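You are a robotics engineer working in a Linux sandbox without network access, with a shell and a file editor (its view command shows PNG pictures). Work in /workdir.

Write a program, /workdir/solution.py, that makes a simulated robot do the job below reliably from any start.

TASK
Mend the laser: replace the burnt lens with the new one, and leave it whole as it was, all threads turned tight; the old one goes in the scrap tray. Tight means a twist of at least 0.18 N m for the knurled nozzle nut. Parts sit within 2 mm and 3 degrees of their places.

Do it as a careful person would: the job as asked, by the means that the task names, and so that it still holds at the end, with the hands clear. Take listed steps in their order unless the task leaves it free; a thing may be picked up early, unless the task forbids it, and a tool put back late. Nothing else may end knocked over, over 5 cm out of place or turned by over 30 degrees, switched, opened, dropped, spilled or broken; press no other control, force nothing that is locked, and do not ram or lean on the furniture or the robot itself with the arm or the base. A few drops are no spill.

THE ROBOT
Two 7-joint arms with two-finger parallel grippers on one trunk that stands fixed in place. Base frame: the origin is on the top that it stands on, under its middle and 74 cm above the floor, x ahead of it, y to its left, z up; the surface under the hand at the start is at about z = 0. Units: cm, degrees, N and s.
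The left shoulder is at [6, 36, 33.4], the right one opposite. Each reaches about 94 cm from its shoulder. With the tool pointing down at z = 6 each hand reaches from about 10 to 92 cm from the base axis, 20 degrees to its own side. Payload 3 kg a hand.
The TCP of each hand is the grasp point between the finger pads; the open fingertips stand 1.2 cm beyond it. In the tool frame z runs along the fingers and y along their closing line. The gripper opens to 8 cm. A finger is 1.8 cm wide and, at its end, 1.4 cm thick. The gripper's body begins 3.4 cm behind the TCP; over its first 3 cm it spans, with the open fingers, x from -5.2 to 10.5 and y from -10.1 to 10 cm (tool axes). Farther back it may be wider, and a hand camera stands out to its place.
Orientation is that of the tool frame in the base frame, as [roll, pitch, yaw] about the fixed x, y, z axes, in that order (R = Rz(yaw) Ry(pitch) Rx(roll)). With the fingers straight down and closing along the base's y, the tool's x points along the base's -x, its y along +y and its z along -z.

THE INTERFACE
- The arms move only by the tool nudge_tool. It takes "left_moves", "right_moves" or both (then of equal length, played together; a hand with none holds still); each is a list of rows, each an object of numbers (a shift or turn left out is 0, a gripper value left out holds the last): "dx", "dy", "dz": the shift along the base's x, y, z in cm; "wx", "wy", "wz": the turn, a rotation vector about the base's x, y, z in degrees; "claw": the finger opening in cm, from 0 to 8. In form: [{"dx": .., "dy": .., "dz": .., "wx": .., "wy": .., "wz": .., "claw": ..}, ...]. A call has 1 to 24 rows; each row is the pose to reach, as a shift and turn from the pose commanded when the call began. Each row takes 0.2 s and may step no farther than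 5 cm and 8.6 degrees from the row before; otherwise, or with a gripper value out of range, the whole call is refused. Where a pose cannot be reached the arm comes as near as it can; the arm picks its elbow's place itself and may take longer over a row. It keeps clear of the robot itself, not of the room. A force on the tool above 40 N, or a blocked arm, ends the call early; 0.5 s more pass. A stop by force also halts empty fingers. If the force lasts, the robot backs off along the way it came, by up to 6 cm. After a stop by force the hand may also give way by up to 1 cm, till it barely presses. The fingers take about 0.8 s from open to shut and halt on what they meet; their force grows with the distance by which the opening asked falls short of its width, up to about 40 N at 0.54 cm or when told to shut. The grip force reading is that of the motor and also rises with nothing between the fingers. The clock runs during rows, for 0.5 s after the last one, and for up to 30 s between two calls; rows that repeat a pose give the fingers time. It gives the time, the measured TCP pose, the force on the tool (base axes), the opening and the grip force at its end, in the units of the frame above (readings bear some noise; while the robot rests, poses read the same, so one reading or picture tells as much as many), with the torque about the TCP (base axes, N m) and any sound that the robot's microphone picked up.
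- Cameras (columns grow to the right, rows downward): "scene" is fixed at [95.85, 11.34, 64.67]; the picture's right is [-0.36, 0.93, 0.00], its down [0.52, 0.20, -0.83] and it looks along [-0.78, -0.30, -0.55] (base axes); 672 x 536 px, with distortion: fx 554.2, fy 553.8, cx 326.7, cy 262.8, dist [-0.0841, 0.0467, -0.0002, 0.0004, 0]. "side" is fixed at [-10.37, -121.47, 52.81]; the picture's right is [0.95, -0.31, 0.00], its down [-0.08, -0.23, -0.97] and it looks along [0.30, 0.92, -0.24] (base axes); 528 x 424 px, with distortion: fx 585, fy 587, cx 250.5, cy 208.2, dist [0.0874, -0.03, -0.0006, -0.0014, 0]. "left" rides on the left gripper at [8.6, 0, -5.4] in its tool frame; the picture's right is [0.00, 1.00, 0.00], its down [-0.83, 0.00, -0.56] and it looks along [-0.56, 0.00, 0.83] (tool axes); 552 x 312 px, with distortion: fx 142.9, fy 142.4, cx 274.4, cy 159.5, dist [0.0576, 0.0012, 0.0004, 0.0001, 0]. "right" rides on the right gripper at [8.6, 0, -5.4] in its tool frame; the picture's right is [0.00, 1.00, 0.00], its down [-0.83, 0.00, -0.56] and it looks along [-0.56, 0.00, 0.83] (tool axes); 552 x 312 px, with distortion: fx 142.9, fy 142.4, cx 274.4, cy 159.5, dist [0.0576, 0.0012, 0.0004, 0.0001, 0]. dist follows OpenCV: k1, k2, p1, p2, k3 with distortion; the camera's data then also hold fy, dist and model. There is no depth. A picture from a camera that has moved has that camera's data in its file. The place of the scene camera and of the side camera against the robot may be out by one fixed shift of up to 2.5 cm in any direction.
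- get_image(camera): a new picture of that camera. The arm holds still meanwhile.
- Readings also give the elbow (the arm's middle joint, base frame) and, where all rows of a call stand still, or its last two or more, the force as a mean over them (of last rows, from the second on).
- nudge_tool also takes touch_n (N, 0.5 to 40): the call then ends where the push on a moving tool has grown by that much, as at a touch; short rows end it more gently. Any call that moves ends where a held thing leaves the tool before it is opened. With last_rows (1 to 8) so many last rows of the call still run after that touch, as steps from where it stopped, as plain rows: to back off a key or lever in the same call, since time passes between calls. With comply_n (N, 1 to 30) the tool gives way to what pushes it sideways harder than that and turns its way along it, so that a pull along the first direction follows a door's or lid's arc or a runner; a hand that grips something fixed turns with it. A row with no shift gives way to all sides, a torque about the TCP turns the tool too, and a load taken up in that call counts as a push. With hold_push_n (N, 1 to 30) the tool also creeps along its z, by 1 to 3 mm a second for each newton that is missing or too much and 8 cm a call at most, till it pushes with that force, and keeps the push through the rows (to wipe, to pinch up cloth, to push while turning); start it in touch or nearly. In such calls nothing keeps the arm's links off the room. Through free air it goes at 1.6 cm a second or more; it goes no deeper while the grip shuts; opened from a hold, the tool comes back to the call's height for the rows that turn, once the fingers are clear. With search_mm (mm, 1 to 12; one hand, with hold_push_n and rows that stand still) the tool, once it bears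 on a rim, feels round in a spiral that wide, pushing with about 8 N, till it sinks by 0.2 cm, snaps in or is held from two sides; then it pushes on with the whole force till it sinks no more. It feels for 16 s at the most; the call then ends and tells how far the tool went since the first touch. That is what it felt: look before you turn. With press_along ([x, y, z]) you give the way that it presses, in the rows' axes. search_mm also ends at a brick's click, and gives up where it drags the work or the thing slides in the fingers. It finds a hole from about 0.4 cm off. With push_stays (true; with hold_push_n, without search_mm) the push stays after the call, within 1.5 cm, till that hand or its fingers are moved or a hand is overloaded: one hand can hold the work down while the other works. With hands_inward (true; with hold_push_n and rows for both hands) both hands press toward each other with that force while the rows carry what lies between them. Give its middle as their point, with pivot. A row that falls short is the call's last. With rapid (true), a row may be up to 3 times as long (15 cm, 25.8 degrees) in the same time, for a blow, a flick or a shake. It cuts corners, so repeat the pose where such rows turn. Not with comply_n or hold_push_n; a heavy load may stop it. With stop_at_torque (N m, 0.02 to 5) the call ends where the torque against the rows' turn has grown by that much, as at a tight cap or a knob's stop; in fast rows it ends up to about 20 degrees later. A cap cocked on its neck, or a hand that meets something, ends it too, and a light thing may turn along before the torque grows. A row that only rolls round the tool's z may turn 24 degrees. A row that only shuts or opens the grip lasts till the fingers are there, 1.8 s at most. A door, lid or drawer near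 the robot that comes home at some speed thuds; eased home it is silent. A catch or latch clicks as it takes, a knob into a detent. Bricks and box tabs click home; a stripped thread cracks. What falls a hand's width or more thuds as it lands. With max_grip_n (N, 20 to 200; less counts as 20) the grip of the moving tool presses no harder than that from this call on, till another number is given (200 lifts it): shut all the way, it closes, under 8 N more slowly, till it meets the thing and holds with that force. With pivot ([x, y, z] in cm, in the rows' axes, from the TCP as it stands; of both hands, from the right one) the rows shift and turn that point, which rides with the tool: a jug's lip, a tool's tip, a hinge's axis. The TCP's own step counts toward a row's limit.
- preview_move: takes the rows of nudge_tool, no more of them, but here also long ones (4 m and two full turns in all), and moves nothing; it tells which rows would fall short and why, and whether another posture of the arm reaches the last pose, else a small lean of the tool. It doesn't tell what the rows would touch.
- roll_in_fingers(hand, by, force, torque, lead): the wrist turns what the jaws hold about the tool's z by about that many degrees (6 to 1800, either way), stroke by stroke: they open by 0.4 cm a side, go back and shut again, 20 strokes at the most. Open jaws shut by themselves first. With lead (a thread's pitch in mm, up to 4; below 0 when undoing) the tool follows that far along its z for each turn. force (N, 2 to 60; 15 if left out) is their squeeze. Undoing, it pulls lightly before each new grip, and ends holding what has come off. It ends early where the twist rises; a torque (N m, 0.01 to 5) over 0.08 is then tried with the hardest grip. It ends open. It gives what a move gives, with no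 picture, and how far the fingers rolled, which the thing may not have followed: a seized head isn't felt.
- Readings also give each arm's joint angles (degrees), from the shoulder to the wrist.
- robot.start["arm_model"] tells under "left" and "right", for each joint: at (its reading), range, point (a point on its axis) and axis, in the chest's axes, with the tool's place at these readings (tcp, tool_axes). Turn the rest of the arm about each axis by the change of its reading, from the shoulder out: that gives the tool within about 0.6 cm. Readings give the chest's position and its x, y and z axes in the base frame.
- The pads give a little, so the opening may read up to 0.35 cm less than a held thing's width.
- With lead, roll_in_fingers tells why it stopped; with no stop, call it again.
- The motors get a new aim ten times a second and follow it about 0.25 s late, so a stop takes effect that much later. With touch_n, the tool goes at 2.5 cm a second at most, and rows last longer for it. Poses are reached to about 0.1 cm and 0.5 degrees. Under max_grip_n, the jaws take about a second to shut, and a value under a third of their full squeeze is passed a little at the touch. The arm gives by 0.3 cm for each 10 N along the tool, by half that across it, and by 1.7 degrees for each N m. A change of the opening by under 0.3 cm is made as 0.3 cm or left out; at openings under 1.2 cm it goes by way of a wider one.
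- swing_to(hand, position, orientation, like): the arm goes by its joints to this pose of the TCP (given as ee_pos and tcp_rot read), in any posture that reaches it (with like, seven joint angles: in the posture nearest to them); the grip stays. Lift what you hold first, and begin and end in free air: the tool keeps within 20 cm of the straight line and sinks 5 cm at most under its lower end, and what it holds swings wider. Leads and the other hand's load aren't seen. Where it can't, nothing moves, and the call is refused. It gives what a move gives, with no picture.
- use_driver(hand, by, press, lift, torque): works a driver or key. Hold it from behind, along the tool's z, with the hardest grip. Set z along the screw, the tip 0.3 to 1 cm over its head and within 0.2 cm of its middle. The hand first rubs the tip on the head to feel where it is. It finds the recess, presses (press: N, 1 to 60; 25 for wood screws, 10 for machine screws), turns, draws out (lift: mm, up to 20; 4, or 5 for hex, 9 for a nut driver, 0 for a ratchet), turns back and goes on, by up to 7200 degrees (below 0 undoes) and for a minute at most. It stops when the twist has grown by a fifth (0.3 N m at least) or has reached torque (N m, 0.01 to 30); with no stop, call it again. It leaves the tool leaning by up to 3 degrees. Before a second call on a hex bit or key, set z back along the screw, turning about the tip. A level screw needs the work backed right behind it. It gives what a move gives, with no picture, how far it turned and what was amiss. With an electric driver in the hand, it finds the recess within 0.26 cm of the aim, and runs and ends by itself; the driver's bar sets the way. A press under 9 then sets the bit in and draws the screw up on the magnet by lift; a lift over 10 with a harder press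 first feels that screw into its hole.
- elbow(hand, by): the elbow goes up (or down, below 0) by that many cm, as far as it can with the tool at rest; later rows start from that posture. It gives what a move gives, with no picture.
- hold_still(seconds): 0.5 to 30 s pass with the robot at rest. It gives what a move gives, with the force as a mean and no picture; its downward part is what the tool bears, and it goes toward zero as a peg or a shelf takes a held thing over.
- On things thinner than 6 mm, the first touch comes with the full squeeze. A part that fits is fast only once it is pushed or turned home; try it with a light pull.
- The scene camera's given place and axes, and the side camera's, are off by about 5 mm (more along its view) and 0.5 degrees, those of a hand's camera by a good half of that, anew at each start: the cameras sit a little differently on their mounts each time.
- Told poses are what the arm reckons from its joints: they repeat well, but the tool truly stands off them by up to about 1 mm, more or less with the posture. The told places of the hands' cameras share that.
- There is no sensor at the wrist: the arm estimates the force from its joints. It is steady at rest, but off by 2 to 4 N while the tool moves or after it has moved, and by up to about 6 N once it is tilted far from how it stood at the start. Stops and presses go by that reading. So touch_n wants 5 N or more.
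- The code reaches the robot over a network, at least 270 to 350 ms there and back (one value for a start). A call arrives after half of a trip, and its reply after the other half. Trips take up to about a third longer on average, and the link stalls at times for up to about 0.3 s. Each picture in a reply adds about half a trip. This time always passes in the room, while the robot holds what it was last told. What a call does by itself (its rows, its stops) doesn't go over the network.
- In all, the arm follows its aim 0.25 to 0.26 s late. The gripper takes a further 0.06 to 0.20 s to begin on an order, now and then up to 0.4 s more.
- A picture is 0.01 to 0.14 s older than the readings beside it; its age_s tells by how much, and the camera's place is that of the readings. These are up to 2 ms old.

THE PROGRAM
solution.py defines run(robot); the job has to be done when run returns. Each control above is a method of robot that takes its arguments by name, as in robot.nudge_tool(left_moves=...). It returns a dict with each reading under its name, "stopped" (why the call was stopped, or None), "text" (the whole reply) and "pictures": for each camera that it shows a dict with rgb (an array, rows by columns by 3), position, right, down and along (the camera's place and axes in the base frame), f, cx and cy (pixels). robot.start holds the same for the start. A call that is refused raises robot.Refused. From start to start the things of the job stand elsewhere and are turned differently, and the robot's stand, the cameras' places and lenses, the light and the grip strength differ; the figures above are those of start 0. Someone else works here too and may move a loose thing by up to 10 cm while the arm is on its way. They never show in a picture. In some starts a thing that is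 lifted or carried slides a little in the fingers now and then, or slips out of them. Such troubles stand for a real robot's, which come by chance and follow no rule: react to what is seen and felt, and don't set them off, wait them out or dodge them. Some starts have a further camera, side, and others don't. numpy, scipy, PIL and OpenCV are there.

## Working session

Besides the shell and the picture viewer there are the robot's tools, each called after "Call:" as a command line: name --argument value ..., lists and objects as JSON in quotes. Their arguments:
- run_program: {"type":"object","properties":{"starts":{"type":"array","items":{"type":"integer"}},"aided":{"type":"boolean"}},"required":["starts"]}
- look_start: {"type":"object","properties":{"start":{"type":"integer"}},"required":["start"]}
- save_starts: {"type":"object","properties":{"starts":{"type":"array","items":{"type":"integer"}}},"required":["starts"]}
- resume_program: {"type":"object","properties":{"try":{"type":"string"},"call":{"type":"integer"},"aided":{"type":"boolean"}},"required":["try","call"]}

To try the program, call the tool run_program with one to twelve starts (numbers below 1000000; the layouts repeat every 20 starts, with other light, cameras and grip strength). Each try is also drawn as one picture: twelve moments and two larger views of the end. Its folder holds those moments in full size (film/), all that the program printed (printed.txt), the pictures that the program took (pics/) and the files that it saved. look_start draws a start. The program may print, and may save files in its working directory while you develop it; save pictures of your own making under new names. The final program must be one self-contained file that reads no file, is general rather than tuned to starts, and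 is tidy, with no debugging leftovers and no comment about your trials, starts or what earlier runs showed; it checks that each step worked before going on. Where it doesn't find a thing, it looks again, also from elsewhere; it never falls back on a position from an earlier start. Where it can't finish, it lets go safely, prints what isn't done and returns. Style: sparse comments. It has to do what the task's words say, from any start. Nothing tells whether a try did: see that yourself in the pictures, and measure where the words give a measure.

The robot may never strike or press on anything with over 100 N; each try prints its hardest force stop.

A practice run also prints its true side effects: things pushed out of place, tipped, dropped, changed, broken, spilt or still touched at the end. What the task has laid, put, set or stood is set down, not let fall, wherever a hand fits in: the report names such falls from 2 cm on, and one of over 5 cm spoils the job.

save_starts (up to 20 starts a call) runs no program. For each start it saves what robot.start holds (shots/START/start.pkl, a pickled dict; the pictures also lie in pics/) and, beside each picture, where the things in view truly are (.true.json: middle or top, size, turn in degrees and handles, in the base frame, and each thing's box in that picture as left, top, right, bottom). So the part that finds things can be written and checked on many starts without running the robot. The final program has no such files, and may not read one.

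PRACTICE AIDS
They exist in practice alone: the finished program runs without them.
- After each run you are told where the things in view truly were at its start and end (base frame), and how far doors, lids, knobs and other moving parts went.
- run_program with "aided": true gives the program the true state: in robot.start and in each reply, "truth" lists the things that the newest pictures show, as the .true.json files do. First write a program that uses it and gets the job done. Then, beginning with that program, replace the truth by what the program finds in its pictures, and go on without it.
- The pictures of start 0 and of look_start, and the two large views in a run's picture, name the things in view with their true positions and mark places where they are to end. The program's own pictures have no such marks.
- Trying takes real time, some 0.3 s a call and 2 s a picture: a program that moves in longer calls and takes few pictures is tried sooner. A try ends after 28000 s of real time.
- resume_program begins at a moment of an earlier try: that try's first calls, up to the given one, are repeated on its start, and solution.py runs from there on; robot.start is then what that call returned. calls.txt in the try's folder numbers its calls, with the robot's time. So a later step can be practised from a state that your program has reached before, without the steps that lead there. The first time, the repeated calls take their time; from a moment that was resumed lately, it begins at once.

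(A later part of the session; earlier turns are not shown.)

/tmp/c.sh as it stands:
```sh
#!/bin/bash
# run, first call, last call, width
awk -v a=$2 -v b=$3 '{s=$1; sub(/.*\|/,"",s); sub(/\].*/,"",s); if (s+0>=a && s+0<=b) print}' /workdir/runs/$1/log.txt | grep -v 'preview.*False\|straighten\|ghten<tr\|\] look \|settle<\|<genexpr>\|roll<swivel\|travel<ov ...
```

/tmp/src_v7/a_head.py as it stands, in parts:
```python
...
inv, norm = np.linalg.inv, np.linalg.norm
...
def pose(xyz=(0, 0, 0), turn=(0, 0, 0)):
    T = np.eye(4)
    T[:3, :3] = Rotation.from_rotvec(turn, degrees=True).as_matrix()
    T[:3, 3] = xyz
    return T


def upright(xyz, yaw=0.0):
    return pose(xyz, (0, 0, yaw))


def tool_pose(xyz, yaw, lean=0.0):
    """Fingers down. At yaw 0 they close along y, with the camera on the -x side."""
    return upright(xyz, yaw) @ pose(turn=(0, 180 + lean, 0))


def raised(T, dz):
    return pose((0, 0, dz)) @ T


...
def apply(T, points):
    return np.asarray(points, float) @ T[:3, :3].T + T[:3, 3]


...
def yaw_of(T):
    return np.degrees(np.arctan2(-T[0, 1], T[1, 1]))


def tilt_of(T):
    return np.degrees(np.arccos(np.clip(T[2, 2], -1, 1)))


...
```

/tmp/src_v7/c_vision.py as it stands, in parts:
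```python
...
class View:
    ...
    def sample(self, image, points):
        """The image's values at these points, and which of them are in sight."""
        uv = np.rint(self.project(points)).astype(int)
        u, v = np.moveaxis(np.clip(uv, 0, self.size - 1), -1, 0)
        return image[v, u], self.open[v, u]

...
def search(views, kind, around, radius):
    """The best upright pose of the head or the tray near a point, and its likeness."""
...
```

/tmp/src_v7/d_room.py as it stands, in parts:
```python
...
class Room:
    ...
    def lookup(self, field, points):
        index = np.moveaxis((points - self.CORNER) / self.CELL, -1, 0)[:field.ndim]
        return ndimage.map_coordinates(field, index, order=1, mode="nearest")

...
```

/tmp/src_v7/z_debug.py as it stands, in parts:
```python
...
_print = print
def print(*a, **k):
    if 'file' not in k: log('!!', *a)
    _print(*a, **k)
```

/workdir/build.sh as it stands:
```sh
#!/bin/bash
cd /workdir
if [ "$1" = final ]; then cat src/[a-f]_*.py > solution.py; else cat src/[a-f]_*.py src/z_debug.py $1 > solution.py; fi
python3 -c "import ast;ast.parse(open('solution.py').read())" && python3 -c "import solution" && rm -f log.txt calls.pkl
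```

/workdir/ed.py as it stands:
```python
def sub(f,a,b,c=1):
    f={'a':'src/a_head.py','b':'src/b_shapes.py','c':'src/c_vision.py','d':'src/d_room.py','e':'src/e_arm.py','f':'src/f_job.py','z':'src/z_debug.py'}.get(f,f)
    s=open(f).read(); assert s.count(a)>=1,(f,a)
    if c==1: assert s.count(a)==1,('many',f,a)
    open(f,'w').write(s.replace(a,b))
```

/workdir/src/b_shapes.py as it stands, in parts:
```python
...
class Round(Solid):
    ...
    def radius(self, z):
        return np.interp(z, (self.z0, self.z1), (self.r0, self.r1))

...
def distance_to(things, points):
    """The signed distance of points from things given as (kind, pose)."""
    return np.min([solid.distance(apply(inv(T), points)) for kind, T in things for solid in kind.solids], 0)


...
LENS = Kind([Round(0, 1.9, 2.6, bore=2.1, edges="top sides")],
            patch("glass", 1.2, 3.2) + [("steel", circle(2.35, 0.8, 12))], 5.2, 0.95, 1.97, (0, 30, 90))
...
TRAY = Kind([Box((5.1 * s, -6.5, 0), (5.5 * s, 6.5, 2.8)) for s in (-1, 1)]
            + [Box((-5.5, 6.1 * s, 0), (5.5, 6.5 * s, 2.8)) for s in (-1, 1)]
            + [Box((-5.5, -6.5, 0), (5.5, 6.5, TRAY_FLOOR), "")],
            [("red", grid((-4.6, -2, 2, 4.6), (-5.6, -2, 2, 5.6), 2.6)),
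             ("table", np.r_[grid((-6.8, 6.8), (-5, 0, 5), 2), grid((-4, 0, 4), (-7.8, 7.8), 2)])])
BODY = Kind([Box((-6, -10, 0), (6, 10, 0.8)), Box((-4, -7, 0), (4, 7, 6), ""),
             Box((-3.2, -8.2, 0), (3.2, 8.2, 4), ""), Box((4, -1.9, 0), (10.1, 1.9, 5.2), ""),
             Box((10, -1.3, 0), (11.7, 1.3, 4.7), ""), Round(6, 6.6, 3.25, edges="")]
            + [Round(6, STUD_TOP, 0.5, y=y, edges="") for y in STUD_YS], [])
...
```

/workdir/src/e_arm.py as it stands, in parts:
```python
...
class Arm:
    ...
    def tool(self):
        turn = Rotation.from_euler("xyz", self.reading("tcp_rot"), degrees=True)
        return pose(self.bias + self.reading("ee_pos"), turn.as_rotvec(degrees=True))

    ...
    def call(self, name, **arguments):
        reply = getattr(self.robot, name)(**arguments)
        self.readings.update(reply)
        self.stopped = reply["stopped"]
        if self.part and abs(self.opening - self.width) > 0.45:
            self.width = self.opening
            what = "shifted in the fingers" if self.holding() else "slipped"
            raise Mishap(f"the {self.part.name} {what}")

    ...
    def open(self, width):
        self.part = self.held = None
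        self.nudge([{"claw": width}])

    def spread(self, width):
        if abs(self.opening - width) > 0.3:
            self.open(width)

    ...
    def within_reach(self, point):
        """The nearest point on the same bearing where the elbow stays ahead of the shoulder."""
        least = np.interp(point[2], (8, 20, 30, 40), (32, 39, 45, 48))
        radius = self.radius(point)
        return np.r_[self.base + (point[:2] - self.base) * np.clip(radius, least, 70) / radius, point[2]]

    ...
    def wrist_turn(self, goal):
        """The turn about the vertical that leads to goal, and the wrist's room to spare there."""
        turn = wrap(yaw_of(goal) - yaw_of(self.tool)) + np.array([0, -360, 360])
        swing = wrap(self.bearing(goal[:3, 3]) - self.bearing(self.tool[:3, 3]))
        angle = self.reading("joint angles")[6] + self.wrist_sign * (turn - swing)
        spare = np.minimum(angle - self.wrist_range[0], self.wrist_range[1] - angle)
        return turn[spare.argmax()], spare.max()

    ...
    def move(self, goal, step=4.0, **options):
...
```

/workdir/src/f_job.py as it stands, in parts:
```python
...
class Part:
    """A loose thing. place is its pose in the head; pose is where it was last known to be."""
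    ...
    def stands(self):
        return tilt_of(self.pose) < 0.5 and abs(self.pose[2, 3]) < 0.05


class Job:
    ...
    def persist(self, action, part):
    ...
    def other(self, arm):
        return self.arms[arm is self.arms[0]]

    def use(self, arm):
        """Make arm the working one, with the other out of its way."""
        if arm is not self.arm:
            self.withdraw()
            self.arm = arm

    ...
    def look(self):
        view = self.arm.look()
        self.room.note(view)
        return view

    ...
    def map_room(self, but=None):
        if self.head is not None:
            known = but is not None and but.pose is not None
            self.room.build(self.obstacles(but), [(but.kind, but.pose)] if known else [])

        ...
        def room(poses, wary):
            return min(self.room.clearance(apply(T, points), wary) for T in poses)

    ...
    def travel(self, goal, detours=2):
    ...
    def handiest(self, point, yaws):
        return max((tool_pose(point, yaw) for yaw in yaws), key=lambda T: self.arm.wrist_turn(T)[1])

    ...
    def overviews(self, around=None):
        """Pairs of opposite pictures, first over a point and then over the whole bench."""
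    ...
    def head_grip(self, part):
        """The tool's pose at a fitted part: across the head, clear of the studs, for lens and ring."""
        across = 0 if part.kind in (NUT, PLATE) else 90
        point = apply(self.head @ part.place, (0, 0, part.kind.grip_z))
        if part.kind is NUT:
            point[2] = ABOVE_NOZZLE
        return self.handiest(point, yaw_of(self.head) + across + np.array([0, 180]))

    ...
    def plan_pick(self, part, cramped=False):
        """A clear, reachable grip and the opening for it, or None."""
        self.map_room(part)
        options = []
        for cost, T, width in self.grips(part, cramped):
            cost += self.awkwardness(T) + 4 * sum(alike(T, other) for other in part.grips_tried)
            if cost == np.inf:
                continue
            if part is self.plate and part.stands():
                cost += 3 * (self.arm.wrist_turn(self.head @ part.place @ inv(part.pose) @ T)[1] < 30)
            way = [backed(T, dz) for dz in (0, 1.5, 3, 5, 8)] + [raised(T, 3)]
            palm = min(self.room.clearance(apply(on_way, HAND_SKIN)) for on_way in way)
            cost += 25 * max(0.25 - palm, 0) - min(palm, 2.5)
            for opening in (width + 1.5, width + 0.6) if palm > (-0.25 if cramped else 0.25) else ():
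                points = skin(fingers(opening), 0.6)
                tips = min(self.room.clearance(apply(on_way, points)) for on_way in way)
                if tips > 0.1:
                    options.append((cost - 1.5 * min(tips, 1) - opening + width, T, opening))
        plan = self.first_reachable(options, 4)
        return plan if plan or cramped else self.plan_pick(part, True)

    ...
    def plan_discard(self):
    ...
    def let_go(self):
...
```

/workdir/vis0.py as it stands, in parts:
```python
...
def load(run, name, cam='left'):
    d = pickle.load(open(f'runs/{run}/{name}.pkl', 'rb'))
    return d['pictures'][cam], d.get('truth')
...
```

```bash
cd /workdir && python3 - <<'E'
import re,glob,numpy as np,pickle
out=[]
for f in sorted(glob.glob('runs/035_*/log.txt')+glob.glob('runs/040_*/log.txt')):
    L=[l for l in open(f)]
    seq=[];res=[]
    idle=[]
    for l in L:
        m=re.search(r' Tz ([-0-9.]+)',l)
        if not m: continue
        t=float(m.group(1))
        if 'stroke<screw_on' in l: idle.append(t)
        if 'stroke<tighten' in l: seq.append(t)
        elif 'open<tighten' in l:
            res.append((round(max(seq),2),len(seq),round(t,2))); seq=[]
    print(f.split('/')[1],res, 'idle',np.round(np.median(idle),2) if idle else None)
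d=pickle.load(open(sorted(glob.glob('runs/035_start302/v*.pkl'))[-1],'rb')); print(d['truth'])
E
```

```text
035_start302 [(0.48, 21, 0.1), (0.38, 14, 0.09), (0.34, 4, 0.15)] idle 0.11
035_start303 [(0.4, 41, 0.04), (0.42, 13, 0.0), (0.25, 7, -0.05)] idle -0.04
035_start305 [(0.59, 13, 0.1), (0.37, 17, 0.08), (0.47, 5, 0.12)] idle 0.06
035_start306 [] idle None
035_start307 [(0.37, 23, 0.01), (0.36, 12, 0.06), (0.36, 19, -0.01)] idle -0.02
035_start309 [(0.4, 14, 0.13), (0.31, 14, -0.01), (0.27, 5, 0.07)] idle -0.06
035_start311 [(0.28, 12, 0.1), (0.44, 25, -0.06), (0.29, 6, -0.07)] idle -0.02
035_start312 [(0.47, 14, -0.11), (0.23, 12, -0.02), (0.26, 6, -0.05)] idle -0.04
035_start313 [(0.46, 14, 0.05), (0.35, 12, 0.12), (0.4, 7, -0.14)] idle 0.0
035_start317 [(0.42, 14, -0.11), (0.28, 11, -0.09), (0.32, 4, -0.11)] idle -0.06
035_start318 [(0.46, 24, 0.01), (0.49, 14, 0.11), (0.42, 9, 0.08)] idle 0.07
035_start319 [(0.64, 13, 0.07), (0.42, 12, 0.13), (0.54, 4, 0.04)] idle 0.07
040_start400 [(0.22, 12, -0.04), (0.23, 17, -0.3), (0.19, 7, -0.15)] idle -0.2
040_start401 [(0.28, 16, -0.02), (0.4, 14, 0.12), (0.37, 4, 0.11)] idle -0.06
040_start404 [(0.13, 12, -0.14), (0.13, 17, -0.2), (0.17, 7, -0.1)] idle -0.18
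040_start406 [(0.47, 15, -0.01), (0.47, 13, -0.02), (0.59, 3, 0.1)] idle 0.02
040_start408 [(0.35, 13, -0.02), (0.67, 13, 0.27), (0.35, 5, -0.14)] idle 0.05
040_start410 [(0.48, 14, -0.03), (0.46, 16, 0.04), (0.36, 16, 0.13)] idle 0.11
040_start412 [(0.28, 22, -0.03), (0.27, 14, -0.04), (0.43, 23, 0.02)] idle 0.03
040_start414 [(0.45, 25, 0.09), (0.4, 14, 0.1), (0.35, 4, -0.05)] idle 0.04
040_start415 [(0.6, 12, 0.17), (0.45, 15, 0.12), (0.64, 7, 0.07)] idle 0.1
040_start416 [(0.44, 16, 0.15), (0.45, 15, 0.1), (0.51, 6, 0.03)] idle 0.08
040_start417 [] idle None
040_start418 [(0.47, 13, -0.01), (0.46, 13, 0.06), (0.48, 3, 0.1)] idle -0.04
[{'name': 'lens', 'centre': [26.0, -6.0, 6.9], 'size': [5.2, 5.2, 1.9], 'yaw': -42.0, 'tilt': 0, 'foot_top_z': [6.0, 7.9]}, {'name': 'pressure ring', 'centre': [26.0, -5.9, 8.1], 'size': [5.2, 5.2, 1.7], 'yaw': -71.0, 'tilt': 0, 'foot_top_z': [7.3, 9.0]}, {'name': 'gas nozzle', 'centre': [25.9, -6.0, 12.0], 'size': [13.8, 5.4, 6.0], 'yaw': -90.0, 'tilt': 0, 'foot_top_z': [9.0, 15.0]}, {'name': 'knurled nozzle nut', 'centre': [26.0, -0.5, 10.6], 'size': [2.6, 2.6, 1.6], 'yaw': -29.0, 'tilt': 0, 'foot_top_z': [9.8, 11.4]}, {'name': 'knurled nozzle nut', 'centre': [26.0, -11.5, 10.6], 'size': [2.6, 2.6, 1.6], 'yaw': -16.0, 'tilt': 0, 'foot_top_z': [9.8, 11.4]}, {'name': 'burnt lens', 'centre': [26.2, 24.0, 1.4], 'size': [5.2, 5.2, 1.9], 'yaw': -45.0, 'tilt': 0, 'foot_top_z': [0.4, 2.3]}, {'name': 'scrap tray', 'top': [26.0, 24.0, 0.4], 'size': [12.0, 10.0], 'yaw': -90.0}, {'name': 'scrap tray', 'centre': [26.0, 24.0, 1.4], 'size': [13.0, 11.0, 2.8], 'yaw': -90.0, 'tilt': 0, 'foot_top_z': [0.0, 2.8]}, {'name': 'leaflet', 'centre': [56.7, -4.0, 13.3], 'size': [42.0, 19.3, 26.5], 'yaw': -106.0, 'tilt': 0, 'foot_top_z': [0.0, 26.5]}]
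```

```bash
cd /workdir && python3 - <<'E'
import re,glob,numpy as np,pickle
for f in ['runs/035_start312','runs/040_start404','runs/040_start400','runs/035_start303','runs/035_start307','runs/040_start412','runs/040_start410']:
    print(f); seq=[]; idle=[]
    for l in open(f+'/log.txt'):
        m=re.search(r' Tz ([-0-9.]+)',l)
        if not m: continue
        t=float(m.group(1))
        if 'stroke<screw_on' in l or 'regrip<screw_on' in l: idle.append('%d'%round(100*t))
        if 'regrip<tighten' in l: seq.append('|%d|'%round(100*t))
        if 'stroke<tighten' in l: seq.append('%d'%round(100*t))
        elif 'open<tighten' in l:
            print('   idle',' '.join(idle)); print('     ',' '.join(seq)); seq=[]; idle=[]
E
```

```text
runs/035_start312
   idle 0 -5 5 -15 -1 12 0 7 6 -8 -11 2 -5
      |3| -7 -3 -2 -3 -3 -6 -15 3 11 27 47 0 17 29
   idle -3 -15 -13 -9 -1 -6 -4 -3 -16 8 -9 -18 -10
      |-11| -11 -8 -8 -1 3 -6 3 -6 -3 23 20 23
   idle 
      |8| 26 3 25 -5 8 20
runs/040_start404
   idle -24 -13 -20 -23 -17 -12 -27 -8 -19 -18 -21 -24 -15
      |-6| -18 -10 -28 -19 -19 -23 -13 -21 -12 8 9 13
   idle -24 -5 -13 -14 -22 -13 -11 -10 -9 -21 -12 -4 -7
      |-16| -13 -10 -17 -22 -9 -10 -14 -6 -12 8 -9 13 13 -7 |10| -9 -17 9
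   idle 
      |-21| 1 17 -9 -9 10 -6 8
runs/040_start400
   idle -14 -12 -25 -16 -30 -40 -32 -21 -18 -11 -5 -19 -31
      |-15| -26 -35 -28 -23 -28 -25 -11 -9 -1 5 17 22
   idle -27 -16 -20 -16 -5 -31 -21 -22 -5 -12 -11 -20 -24
      |-30| -37 -28 -20 -32 -22 -13 -17 -3 -9 -1 7 -13 1 -19 |-27| 6 -5 23
   idle 
      |-23| 12 -13 -14 1 -16 -22 19
runs/035_start303
   idle 16 13 1 -6 -10 1 0 -9 -4 -3 7 4 -9
      |-3| 1 0 -14 -7 -15 -2 2 -1 4 15 32 12 14 18 |-11| 14 21 2 3 30 5 8 15 4 17 40 -2 12 27 |1| 2 16 8 2 18 4 7 37 -6 15 35 -4 22
   idle -3 -12 -12 -6 -4 -2 1 -3 -7 3 2 -4 -6
      |-8| -13 -4 -3 -6 -5 -13 -2 -8 3 12 25 19 42
   idle 
      |3| 17 25 -2 17 25 -1 20
runs/035_start307
   idle -2 10 -2 -5 -3 2 1 -7 -3 -8 4 6 -3
      |-3| -5 17 6 -2 -3 -11 -11 -14 10 30 11 26 11 4 |8| 7 6 23 -5 17 11 7 21 37
   idle 12 -2 0 -7 -16 -21 -4 -1 -12 -14 -3 -8 -1
      |1| 1 -1 -1 -18 -7 -6 4 -9 10 18 36 21
   idle 
      |-3| -10 16 24 5 11 36 -6 -3 11 2 13 15 -8 7 |2| -11 23 31 6 20
runs/040_start412
   idle 3 3 3 4 -7 4 4 4 10 10 8 -5 3
      |15| 5 0 1 2 0 1 1 5 13 5 20 6 24 23 |-2| 12 16 4 20 28 7 26 28
   idle -4 1 2 -11 3 -3 6 -1 -5 0 -2 -1 -15
      |-15| -3 14 -5 2 -8 8 -2 4 14 10 22 13 26 27
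   idle 
      |8| 33 -5 5 28 -1 21 24 6 16 16 -1 12 17 -7 |8| 21 -19 15 22 -7 28 43 8 35
runs/040_start410
   idle 13 9 15 15 11 6 13 17 -1 17 11 13 13
      |11| 5 8 14 6 9 4 8 21 17 9 41 19 39 48
   idle 11 13 12 4 9 17 -4 12 4 24 4 14 9
      |3| 2 19 10 14 10 20 6 11 16 35 26 46 17 28 |4| 7 35
   idle 
      |11| 23 30 11 25 31 14 32 32 9 27 21 20 35 27 |-4| 34 36
```

```bash
cd /workdir && python3 - <<'E'
import re,glob,numpy as np,pickle,collections
C=collections.defaultdict(collections.Counter)
for r in sorted(glob.glob('runs/0[1-4]*_start*')):
    try: t=open(r+'/printed.txt').read()
    except: continue
    if 'whole and tight' not in t: continue
    vs=sorted(glob.glob(r+'/v*.pkl'))
    if not vs: continue
    d=pickle.load(open(vs[-1],'rb'))
    if not d.get('truth'): continue
    h=np.round(d['head'][:2,3])
    for x in d['truth']:
        if x['name'] in('lens','pressure ring','gas nozzle') and 'centre' in x:
            o=np.round(np.array(x['centre'][:2])-h,1)
            C[x['name']][tuple(sorted(np.abs(o).tolist()))+(x['centre'][2],x['tilt'])]+=1
            if x['name']=='gas nozzle': C['yaw'][x['yaw']]+=1
for k,v in C.items(): print(k,dict(v))
E
```

```text
lens {(0.0, 0.1, 6.9, 0): 43, (0.0, 0.0, 6.9, 0): 43}
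pressure ring {(0.1, 0.1, 8.1, 0): 18, (0.0, 0.1, 8.1, 0): 48, (0.0, 0.0, 8.1, 0): 20}
gas nozzle {(0.0, 0.1, 12.0, 0): 33, (0.1, 0.1, 12.0, 0): 8, (0.0, 0.0, 12.0, 0): 45}
yaw {-90.0: 69, 90.0: 5, -89.0: 5, -91.0: 6, 89.0: 1}
```

```bash
cd /workdir && python3 - <<'E'
import re,glob,numpy as np,pickle,collections
for r in sorted(glob.glob('runs/0[1-4]*_start*')):
    try: t=open(r+'/printed.txt').read()
    except: continue
    if 'whole and tight' not in t: continue
    vs=sorted(glob.glob(r+'/v*.pkl'))
    if not vs: continue
    d=pickle.load(open(vs[-1],'rb'))
    for x in d.get('truth') or []:
        if x['name']=='gas nozzle' and x['yaw']>0: print(r,[l for l in t.split('\n') if 'gas' in l])
E
/tmp/c.sh 040_start406 0 2000 150 | grep -n 'gas nozzle' | head -40
```

```text
runs/017_start1 ['the gas nozzle slipped; trying again']
runs/026_start107 ['Trying again: the gas nozzle slipped.']
runs/027_start111 ['Trying again: the gas nozzle slipped.']
runs/032_start201 ['Trying again: the gas nozzle slipped.']
runs/032_start212 []
runs/032_start217 []
106:[148] == take gas nozzle
114:[158] -> plan_spot gas nozzle True cpu 0.8
122:[166] -> follow gas nozzle True [19.99 3.93 0. ] [([19.9, 3.9, 3.0], -110.0, 0)]
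317:[450] == take gas nozzle
318:[451] -> plan_pick gas nozzle True cpu 3.4
323:[456] -> follow gas nozzle True [20. 3.96 0. ] [([19.9, 3.9, 3.0], -110.0, 0)]
331:[466] -> measure_grip gas nozzle None held [ 0.02 -0.05 2.78] tilt 0.2 [([31.0, -11.0, 16.1], -90.0, 0)]
336:[471] -> is_seated gas nozzle True [ 31.08 -11. 9. ] [([31.0, -11.1, 12.0], -89.0, 0)]
460:[601] -> is_seated gas nozzle True [ 31.08 -11. 9. ] [([31.0, -11.1, 12.0], -89.0, 0)]
```

```bash
cd /workdir && for r in 032_start212 032_start217; do echo $r; cat runs/$r/printed.txt; n=$(grep -n '== take gas' runs/$r/log.txt | cut -d: -f1); for k in $n; do sed -n "$k,$((k+24))p" runs/$r/log.txt | grep -v 'preview\|look' | sed -e 's/ F \[[^]]*\]//' -e 's/ Tz [-0-9.]*//' -e 's/ el \[.*//' | cut -c1-150; echo; done; done
```

```text
032_start212
The lens is replaced and the head is whole and tight.
[291|122] == take gas nozzle
[293|123]    l open<spread<approach_fitted [31.98  5.93  6.27] yaw -74.3 tilt 0.1 w 4.35 g 0.0 q1,3,7 52 -3 -27
[295|124]    l move<travel<approach_fitted [31.96  5.91 16.25] yaw -74.2 tilt 0.1 w 4.35 g 0.1 q1,3,7 52 -3 -24
[299|125]    l move<travel<approach_fitted [ 31.09 -10.92  18.3 ] yaw 179.9 tilt 0.3 w 4.35 g 0.1 q1,3,7 56 6 -117
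[302|126]    l move<descend_onto<approach_fitted [ 31.04 -10.82  12.37] yaw 179.9 tilt 0.4 w 4.35 g 0.0 q1,3,7 59 3 -117
[304|127]    l move<descend_onto<approach_fitted [ 30.96 -10.93  11.89] yaw 179.9 tilt 0.2 w 4.35 g 0.1 q1,3,7 59 3 -117
[305|128]    l settle<descend_onto<approach_fitted [ 31.02 -10.86  11.9 ] yaw -179.6 tilt 0.4 w 4.35 g 0.2 q1,3,7 59 3 -116
[306|129]    l settle<descend_onto<approach_fitted [ 31.03 -10.94  11.91] yaw 179.9 tilt 0.4 w 4.35 g 0.0 q1,3,7 59 3 -117
[308|130]    l close<grip<take_out [ 31.04 -10.94  11.92] yaw 179.9 tilt 0.4 w 3.17 g 37.9 q1,3,7 59 3 -117
[310|131]    l move<take_out<take [ 31.02 -10.87  15.89] yaw 179.9 tilt 0.3 w 3.17 g 38.1 q1,3,7 58 4 -117
[310|132] -> plan_spot gas nozzle True cpu 0.7
[313|133]    l move<travel<park [ 31.02 -10.89  15.99] yaw 179.9 tilt 0.3 w 3.17 g 38.3 q1,3,7 58 4 -117
[316|134]    l move<travel<park [ 34.09 -26.01  15.96] yaw -100.4 tilt 0.1 w 3.15 g 37.7 q1,3,7 72 -7 -38
[318|135]    l straighten<travel<park [ 34.1  -25.9   16.01] yaw -100.4 tilt 0.1 w 3.14 g 38.3 q1,3,7 58 9 -31
[320|136]    l move<travel<park [ 34.09 -25.98   5.88] yaw -100.4 tilt 0.1 w 3.14 g 38.0 q1,3,7 59 8 -30
[322|137]    l move<set_down<park [ 34.14 -25.95   4.57] yaw -100.1 tilt 0.4 w 3.14 g 37.5 q1,3,7 59 7 -29
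[324|138]    l lower<set_down<park [ 34.06 -26.05   3.34] yaw -100.1 tilt 0.4 w 3.14 g 37.8 q1,3,7 59 7 -29
[326|139]    l lower<set_down<park [ 34.11 -26.     3.34] yaw -100.1 tilt 0.4 w 3.15 g 37.9 q1,3,7 59 7 -29
[328|140]    l open<set_down<park [ 34.11 -26.02   3.35] yaw -100.1 tilt 0.4 w 4.75 g 0.0 q1,3,7 59 7 -29
[330|141]    l move<set_down<park [ 34.01 -25.98   8.99] yaw -99.6 tilt 0.3 w 4.75 g 0.0 q1,3,7 58 8 -29
[330|142] -> follow gas nozzle True [ 33.33 -25.86   0.  ] [([33.3, -25.9, 3.0], -5.0, 0)]
[330|142] == take pressure ring
[332|143]    l open<spread<approach_fitted [ 34.01 -25.98   8.94] yaw -99.6 tilt 0.3 w 6.44 g 0.2 q1,3,7 58 8 -29

[508|240] == take gas nozzle
[508|241] -> plan_pick gas nozzle True cpu 3.1
[513|242]    l open<spread<pick_up [ 31.   -10.9   12.11] yaw -90.2 tilt 0.1 w 4.71 g 0.0 q1,3,7 45 16 -21
[514|243]    l move<travel<pick_up [ 31.05 -10.87  14.9 ] yaw -90.2 tilt 0.1 w 4.71 g 0.0 q1,3,7 44 17 -23
[518|244]    l move<travel<pick_up [ 32.49 -18.32  14.81] yaw -162.8 tilt 0.1 w 4.71 g 0.0 q1,3,7 37 28 -87
[521|245]    l move<travel<pick_up [ 33.29 -25.87  14.85] yaw 125.2 tilt 0.3 w 4.71 g 0.0 q1,3,7 35 37 -151
[522|246]    l straighten<travel<pick_up [ 33.32 -25.75  14.88] yaw 125.2 tilt 0.4 w 4.71 g 0.2 q1,3,7 47 22 -159
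[524|247]    l move<travel<pick_up [ 33.38 -25.86   8.89] yaw 124.7 tilt 0.1 w 4.71 g 0.0 q1,3,7 48 20 -158
[524|248] -> follow gas nozzle True [ 33.33 -25.83   0.  ] [([33.3, -25.9, 3.0], -5.0, 0)]
[528|249]    l move<descend_onto<pick_up [ 33.31 -25.78   3.34] yaw 125.2 tilt 0.2 w 4.71 g 0.0 q1,3,7 49 19 -156
[529|250]    l move<descend_onto<pick_up [ 33.29 -25.9    2.93] yaw 125.2 tilt 0.5 w 4.71 g 0.2 q1,3,7 50 18 -155
[530|251]    l settle<descend_onto<pick_up [ 33.34 -25.82   2.83] yaw 124.7 tilt 0.2 w 4.71 g 0.1 q1,3,7 49 19 -156
[532|252]    l close<grip<pick_up [ 33.35 -25.82   2.84] yaw 124.7 tilt 0.1 w 3.15 g 38.4 q1,3,7 49 19 -156
[535|253]    l move<pick_up<take [ 33.39 -25.84   5.87] yaw 124.7 tilt 0.1 w 3.15 g 37.9 q1,3,7 50 19 -157
[537|254]    l move<travel<install [ 33.39 -25.78  15.82] yaw 124.7 tilt 0.2 w 3.15 g 37.8 q1,3,7 46 23 -159
[540|255]    l move<travel<install [ 30.95 -10.9   15.93] yaw -140.5 tilt 0.4 w 3.15 g 37.8 q1,3,7 53 9 -76
[542|256]    l move<travel<install [ 31.07 -10.91  15.84] yaw -140.2 tilt 0.4 w 3.15 g 37.7 q1,3,7 52 10 -76
[542|257]    fit <genexpr><measure_grip<install at [ 31.05 -10.93  13.1 ] d [-0.   -0.03 -0.05] [-0.   -0.    0.31] support 0.98
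[542|257]    fit <genexpr><measure_grip<install at [ 31.05 -10.94  13.09] d [-0.03 -0.02 -0.05] [-0.06  0.48  0.44] support 1.00
[542|257] -> measure_grip gas nozzle None held [ 0.   -0.01  2.78] tilt 0.1 [([31.0, -11.0, 16.0], 90.0, 0)]
[544|258]    l settle<install<refit [ 30.93 -10.89  14.24] yaw -139.7 tilt 0.1 w 3.15 g 38.4 q1,3,7 53 9 -74
[545|259]    l settle<install<refit [ 31.09 -10.93  14.32] yaw -140.2 tilt 0.4 w 3.15 g 38.3 q1,3,7 52 9 -76

032_start217
The lens is replaced and the head is whole and tight.
[310|123] == take gas nozzle
[312|124]    l open<spread<approach_fitted [41.97 35.98  6.28] yaw 43.6 tilt 0.3 w 4.36 g 0.1 q1,3,7 -7 6 47
[315|125]    l move<travel<approach_fitted [42.01 35.92 25.28] yaw 43.7 tilt 0.3 w 4.36 g 0.1 q1,3,7 -7 7 40
[319|126]    l move<travel<approach_fitted [39.53 15.94 25.33] yaw -67.9 tilt 0.1 w 4.36 g 0.1 q1,3,7 25 6 -39
[323|127]    l move<travel<approach_fitted [26.02 -1.03 25.29] yaw -179.9 tilt 0.4 w 4.36 g 0.1 q1,3,7 54 8 -120
[325|128]    l move<travel<approach_fitted [25.94 -1.08 18.23] yaw -179.9 tilt 0.3 w 4.36 g 0.0 q1,3,7 54 8 -120
[328|129]    l move<descend_onto<approach_fitted [25.92 -1.01 12.38] yaw -179.9 tilt 0.3 w 4.36 g 0.0 q1,3,7 53 9 -118
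[330|130]    l move<descend_onto<approach_fitted [26.   -1.16 11.92] yaw -179.9 tilt 0.4 w 4.36 g 0.1 q1,3,7 53 9 -117
[331|131]    l settle<descend_onto<approach_fitted [26.01 -1.07 11.93] yaw -179.9 tilt 0.3 w 4.36 g 0.0 q1,3,7 53 8 -117
[333|132]    l close<grip<take_out [26.01 -1.07 11.94] yaw -179.9 tilt 0.3 w 3.17 g 36.7 q1,3,7 53 8 -117
[336|133]    l move<take_out<take [25.91 -1.06 15.87] yaw -179.9 tilt 0.3 w 3.17 g 36.9 q1,3,7 53 9 -118
[336|134] -> plan_spot gas nozzle True cpu 0.5
[339|135]    l move<travel<park [25.92 -1.05 15.98] yaw -179.9 tilt 0.3 w 3.17 g 37.8 q1,3,7 53 9 -118
[342|136]    l move<travel<park [ 32.05 -15.93  15.93] yaw -100.3 tilt 0.2 w 3.17 g 36.9 q1,3,7 61 2 -36
[344|137]    l move<travel<park [ 31.98 -16.     5.97] yaw -99.8 tilt 0.4 w 3.17 g 37.4 q1,3,7 61 2 -34
[346|138]    l move<set_down<park [ 32.03 -15.96   4.51] yaw -99.8 tilt 0.4 w 3.17 g 36.9 q1,3,7 61 2 -34
[350|139]    l lower<set_down<park [ 32.   -15.91   2.93] yaw -99.8 tilt 0.1 w 3.17 g 37.0 q1,3,7 60 3 -34
[351|140]    l open<set_down<park [ 32.01 -15.92   2.94] yaw -99.8 tilt 0.1 w 4.66 g 0.0 q1,3,7 60 3 -34
[354|141]    l move<set_down<park [ 32.02 -15.93   8.57] yaw -99.8 tilt 0.1 w 4.66 g 0.1 q1,3,7 60 4 -34
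[354|142] -> follow gas nozzle True [ 32.01 -15.94   0.  ] [([32.0, -15.9, 3.0], -10.0, 0)]
[354|142] == take pressure ring
[356|143]    l open<spread<approach_fitted [ 32.01 -15.94   8.57] yaw -99.8 tilt 0.1 w 6.37 g 0.0 q1,3,7 60 4 -34
[358|144]    l move<travel<approach_fitted [ 32.07 -15.88  14.57] yaw -99.8 tilt 0.1 w 6.37 g 0.0 q1,3,7 59 5 -35

[554|244] == take gas nozzle
[554|245] -> plan_pick gas nozzle True cpu 3.3
[559|246]    l open<spread<pick_up [26.03 -1.12 12.28] yaw -89.9 tilt 0.2 w 4.73 g 0.2 q1,3,7 55 6 -28
[561|247]    l move<travel<pick_up [25.99 -1.15 14.83] yaw -89.9 tilt 0.2 w 4.73 g 0.0 q1,3,7 55 6 -29
[565|248]    l move<travel<pick_up [ 32.07 -15.97  14.87] yaw 150.3 tilt 0.2 w 4.73 g 0.0 q1,3,7 48 16 -140
[567|249]    l move<travel<pick_up [ 31.98 -15.9    8.81] yaw 150.4 tilt 0.4 w 4.73 g 0.0 q1,3,7 48 14 -138
[567|250] -> follow gas nozzle True [ 32.02 -15.95   0.  ] [([32.0, -15.9, 3.0], -10.0, 0)]
[571|251]    l move<descend_onto<pick_up [ 32.   -15.98   3.39] yaw 150.4 tilt 0.2 w 4.73 g 0.1 q1,3,7 50 12 -135
[572|252]    l move<descend_onto<pick_up [ 32.05 -15.96   2.91] yaw 150.4 tilt 0.4 w 4.73 g 0.0 q1,3,7 50 12 -136
[574|253]    l settle<descend_onto<pick_up [ 32.03 -15.94   2.91] yaw 150.4 tilt 0.4 w 4.73 g 0.0 q1,3,7 50 12 -135
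[576|254]    l close<grip<pick_up [ 32.03 -15.94   2.9 ] yaw 150.4 tilt 0.4 w 3.17 g 37.0 q1,3,7 50 12 -135
[578|255]    l move<pick_up<take [ 32.   -15.96   5.92] yaw 150.4 tilt 0.4 w 3.17 g 37.1 q1,3,7 50 13 -137
[580|256]    l move<travel<install [ 31.95 -15.93  15.93] yaw 150.4 tilt 0.4 w 3.17 g 36.5 q1,3,7 46 18 -140
[584|257]    l move<travel<install [25.98 -1.07 15.9 ] yaw -110.4 tilt 0.7 w 3.17 g 37.0 q1,3,7 49 13 -48
[586|258]    l move<travel<install [25.97 -1.07 15.88] yaw -109.5 tilt 0.4 w 3.17 g 36.8 q1,3,7 49 13 -48
[586|259]    fit <genexpr><measure_grip<install at [25.99 -1.11 12.99] d [-0.   -0.01  0.01] [-0.  -0.   0.2] support 0.99
[586|259]    fit <genexpr><measure_grip<install at [25.99 -1.11 13.  ] d [ 0.   -0.02  0.  ] [-0.08 -0.05  0.19] support 0.97
[586|259] -> measure_grip gas nozzle None held [-0.02 -0.01  2.9 ] tilt 0.4 [([26.0, -1.0, 16.0], 90.0, 0)]
[588|260]    l settle<install<refit [25.94 -1.06 14.42] yaw -109.6 tilt 0.4 w 3.17 g 37.2 q1,3,7 49 12 -49
[593|261]    l lower<install<refit [25.97 -1.07 11.92] yaw -109.5 tilt 0.4 w 3.17 g 36.9 q1,3,7 49 12 -47
[594|262]    l open<install<refit [25.97 -1.08 11.93] yaw -109.6 tilt 0.4 w 4.16 g 0.0 q1,3,7 49 12 -47
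[597|263]    l move<install<refit [25.95 -1.1  18.25] yaw -109.6 tilt 0.4 w 4.16 g 0.0 q1,3,7 49 13 -50
```

```bash
cd /workdir && python3 - <<'E'
import json,glob,numpy as np
for k in range(20):
    T={}
    for f in glob.glob(f'shots/{k}/**/*.true.json',recursive=True):
        d=json.load(open(f))
        for t in (d if isinstance(d,list) else d.get('things',d.get('truth',[]))):
            T.setdefault(t['name'],t)
    g=lambda n:(T[n].get('centre') or T[n].get('top')) if n in T else None
    h=np.array(g('gas nozzle')); l=g('lens'); lf=T.get('leaflet')
    print(k,h[:2],'lens',l and l[:2],'rel',l and np.round(np.array(l[:2])-h[:2],1),'leaflet',lf and (lf['centre'][:2],lf['yaw'],np.round(np.array(lf['centre'][:2])-h[:2],1)),'torch',g('torch'))
E
```

```text
0 [ 31. -11.] lens [15.6, -23.1] rel [-15.4 -12.1] leaflet ([62.3, -4.1], -93.0, array([31.3,  6.9])) torch None
1 [26. -6.] lens [24.2, -30.3] rel [ -1.8 -24.3] leaflet ([56.1, -13.8], -74.0, array([30.1, -7.8])) torch None
2 [26. -6.] lens [29.9, -28.3] rel [  3.9 -22.3] leaflet ([56.7, -4.0], -106.0, array([30.7,  2. ])) torch None
3 [26. -6.] lens [14.4, -8.7] rel [-11.6  -2.7] leaflet ([55.4, -10.3], -106.0, array([29.4, -4.3])) torch [63.0, 38.0, 2.2]
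4 [ 21. -11.] lens [4.7, -20.3] rel [-16.3  -9.3] leaflet ([52.7, 0.3], -102.0, array([31.7, 11.3])) torch None
5 [26. -1.] lens [26.5, -20.1] rel [  0.5 -19.1] leaflet ([55.1, -5.6], -100.0, array([29.1, -4.6])) torch [63.0, 43.0, 2.2]
6 [ 31. -11.] lens [14.9, -9.1] rel [-16.1   1.9] leaflet ([57.0, -10.6], -97.0, array([26. ,  0.4])) torch [68.0, 33.0, 2.2]
7 [31. -1.] lens [21.5, -19.0] rel [ -9.5 -18. ] leaflet ([56.2, -1.1], -81.0, array([25.2, -0.1])) torch [68.0, 43.0, 2.2]
8 [31.  4.] lens [23.0, -11.5] rel [ -8.  -15.5] leaflet ([53.8, 4.0], -84.0, array([22.8,  0. ])) torch None
9 [26. -6.] lens [35.2, -19.2] rel [  9.2 -13.2] leaflet ([53.1, 4.9], -86.0, array([27.1, 10.9])) torch [63.0, 38.0, 2.2]
10 [31. -1.] lens [29.7, -19.2] rel [ -1.3 -18.2] leaflet ([62.7, -13.4], -96.0, array([ 31.7, -12.4])) torch None
11 [31. -6.] lens [22.3, -29.3] rel [ -8.7 -23.3] leaflet ([61.6, -6.1], -73.0, array([30.6, -0.1])) torch None
12 [ 31. -11.] lens [20.7, -4.7] rel [-10.3   6.3] leaflet ([55.9, -4.2], -89.0, array([24.9,  6.8])) torch [68.0, 33.0, 2.2]
13 [26.  4.] lens [14.1, -0.5] rel [-11.9  -4.5] leaflet ([58.2, -5.2], -101.0, array([32.2, -9.2])) torch [63.0, 48.0, 2.2]
14 [26. -6.] lens [27.1, -30.4] rel [  1.1 -24.4] leaflet ([52.9, -8.8], -104.0, array([26.9, -2.8])) torch None
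15 [31. -6.] lens [15.8, -24.2] rel [-15.2 -18.2] leaflet ([55.0, -4.5], -85.0, array([24. ,  1.5])) torch None
16 [ 31. -11.] lens [21.0, -24.6] rel [-10.  -13.6] leaflet ([54.4, -11.4], -79.0, array([23.4, -0.4])) torch None
17 [26. -1.] lens [18.3, -18.7] rel [ -7.7 -17.7] leaflet ([48.6, -4.3], -71.0, array([22.6, -3.3])) torch [63.0, 43.0, 2.2]
18 [ 31. -11.] lens [22.0, -19.9] rel [-9.  -8.9] leaflet ([61.2, -13.7], -92.0, array([30.2, -2.7])) torch [68.0, 33.0, 2.2]
19 [31. -1.] lens [38.5, -22.5] rel [  7.5 -21.5] leaflet ([65.0, -2.4], -93.0, array([34. , -1.4])) torch [68.0, 43.0, 2.2]
```

```bash
cd /workdir && python3 - <<'E'
exec(open('ed.py').read())
sub('e','''            self.width = self.opening
            what =''','''            self.readings.update(self.robot.hold_still(seconds=1))
            self.width = self.opening
            what =''')
sub('f','''            if part is self.plate and part.stands():
                cost += 3 * (self.arm.wrist_turn(self.head @ part.place @ inv(part.pose) @ T)[1] < 30)
''','''            if part is self.plate and tilt_of(part.pose) < 10:
                # The wrist should be able to bring the plate back the way round that it was.
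                cost += 12 * (self.arm.wrist_turn(self.head @ part.place @ inv(part.pose) @ T)[1] < 25)
''')
E
cat > x13.py <<'E'


def run(robot):
    job = Job(robot)
    job.persist(job.survey, job.lens)
    for xy in [(21, 24), (21, 29), (21, 34), (26, 39), (31, 39), (36, 39)]:
        job.tray.pose = upright(xy + (0,))
        carrier = min(job.arms, key=lambda arm: abs(arm.radius(job.tray.pose[:3, 3]) - 58))
        job.use(carrier); arm = job.arm
        try:
            for views in job.overviews(job.tray.pose[:3, 3]):
                print('overview from', arm.tool[:3, 3], 'seen', [v.sample(v.open, apply(job.tray.pose, TRAY.look[0][1]))[1].mean() for v in views]); break
            arm.spread(5.1); job.map_room()
            job.travel(raised(job.head_grip(job.burnt), 12))
            arm.part, arm.width, arm.held = job.burnt, arm.opening, inv(tool_pose((0, 0, 1.97), 0))
            goal = job.plan_discard()
            job.travel(raised(goal, 4)); arm.move(goal, 0.5, touch_n=8)
            print(xy, arm.side, 'ok', goal[:3, 3], 'yaw %.0f tilt %.0f' % (yaw_of(goal), tilt_of(goal)))
            arm.move(raised(goal, 5))
        except (Mishap, GiveUp) as e:
            print(xy, arm.side, 'failed', e)
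        arm.part = arm.held = None
    job.let_go()
E
./build.sh x13.py
```

```text
(no output)
```

Call:
run_program --starts '[4]' --aided true

```text
start 4: the program ran to its end; ended at 345 s after 185 calls; force stops 0; side effects: none; picture: runs/043_start4/film.png
truly, at the start (base frame, cm): lens middle [4.7, -20.3, 1.0], turned 161.0 degrees; pressure ring middle [21.0, -11.0, 8.1], turned -90.0 degrees; gas nozzle middle [21.0, -11.0, 12.0], turned -90.0 degrees; knurled nozzle nut middle [21.0, -5.5, 10.6], turned -90.0 degrees; knurled nozzle nut middle [21.0, -16.5, 10.6], turned -90.0 degrees; burnt lens middle [21.0, -11.0, 6.9], turned -90.0 degrees; scrap tray top [21.0, 19.0, 0.4], turned -90.0 degrees; leaflet middle [52.7, 0.3, 13.3], turned -102.0 degrees
truly, at the end (base frame, cm): lens middle [4.7, -20.3, 1.0], turned 161.0 degrees; pressure ring middle [21.0, -11.0, 8.1], turned -90.0 degrees; gas nozzle middle [21.0, -11.0, 12.0], turned -90.0 degrees; knurled nozzle nut middle [21.0, -5.5, 10.6], turned -90.0 degrees; knurled nozzle nut middle [21.0, -16.5, 10.6], turned -90.0 degrees; burnt lens middle [21.0, -11.0, 6.9], turned -90.0 degrees; scrap tray top [21.1, 19.0, 0.4], turned -90.0 degrees
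overview from [20.91 23.87 31.04] seen [np.float64(1.0), np.float64(1.0)]
(21, 24) right failed the right hand met something
overview from [34.05  2.91 40.1 ] seen [np.float64(1.0), np.float64(1.0)]
(21, 29) right ok [21.   29.    2.37] yaw 135 tilt 180
overview from [34.11  2.82 39.94] seen [np.float64(1.0), np.float64(1.0)]
(21, 34) right ok [21.35 34.2   2.87] yaw -150 tilt 168
overview from [24.73 31.37 31.08] seen [np.float64(1.0), np.float64(1.0)]
(26, 39) right ok [26.   39.    2.37] yaw 135 tilt 180
overview from [28.79 30.04 31.07] seen [np.float64(1.0), np.float64(1.0)]
(31, 39) right ok [31.   39.    2.37] yaw 45 tilt 180
overview from [32.94 28.6  31.08] seen [np.float64(1.0), np.float64(1.0)]
(36, 39) right ok [36.29 38.71  2.87] yaw 135 tilt 168
```

```bash
cd /workdir && cat > x14.py <<'E'


def run(robot):
    job = Job(robot)
    job.persist(job.survey, job.lens)
    real = job.lens.pose
    ghost = Part('old spot', LENS); ghost.pose = real
    build = job.room.build
    job.room.build = lambda things, explained: build(things, list(explained) + [(LENS, real)])
    h = job.head[:3, 3]
    P = [h + (dx, dy, 0) for dx in range(-21, 16, 3) for dy in range(-27, 10, 3)]
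    P = [p for p in P if 11.5 < norm(p - h) < 26 and distance_to([(BODY, job.head)], p[None] + (0, 0, .4))[0] > 4.0
         and norm(p[:2]) > 12 and min(a.radius(p) for a in job.arms) > 14]
    job.map_room(job.lens)
    P = [p for p in P if job.room.lookup(job.room.leeway, p[None])[0] > 3]
    res = {}
    for arm, mark in ((job.main, 'm'), (job.other(job.main), 'h')):
        job.use(arm); job.map_room()
        job.travel(job.handiest(arm.within_reach(h + (0, 0, 22)), [90, -90]))
        for p in P:
            key = tuple(np.rint(p - h).astype(int)[:2])
            if res.get(key, 'X') == 'X':
                job.lens.pose = upright(p)
                plan = job.plan_pick(job.lens)
                res[key] = 'X' if plan is None else mark if tilt_of(plan[0]) > 178 else mark.upper()
    for dx in range(15, -22, -3):
        _print('%3d ' % (h[0] + dx + .5) + ' '.join(res.get((dx, dy), '.') for dy in range(9, -28, -3)))
    job.lens.pose = real
    job.let_go()
E
./build.sh x14.py
```

```text
(no output)
```

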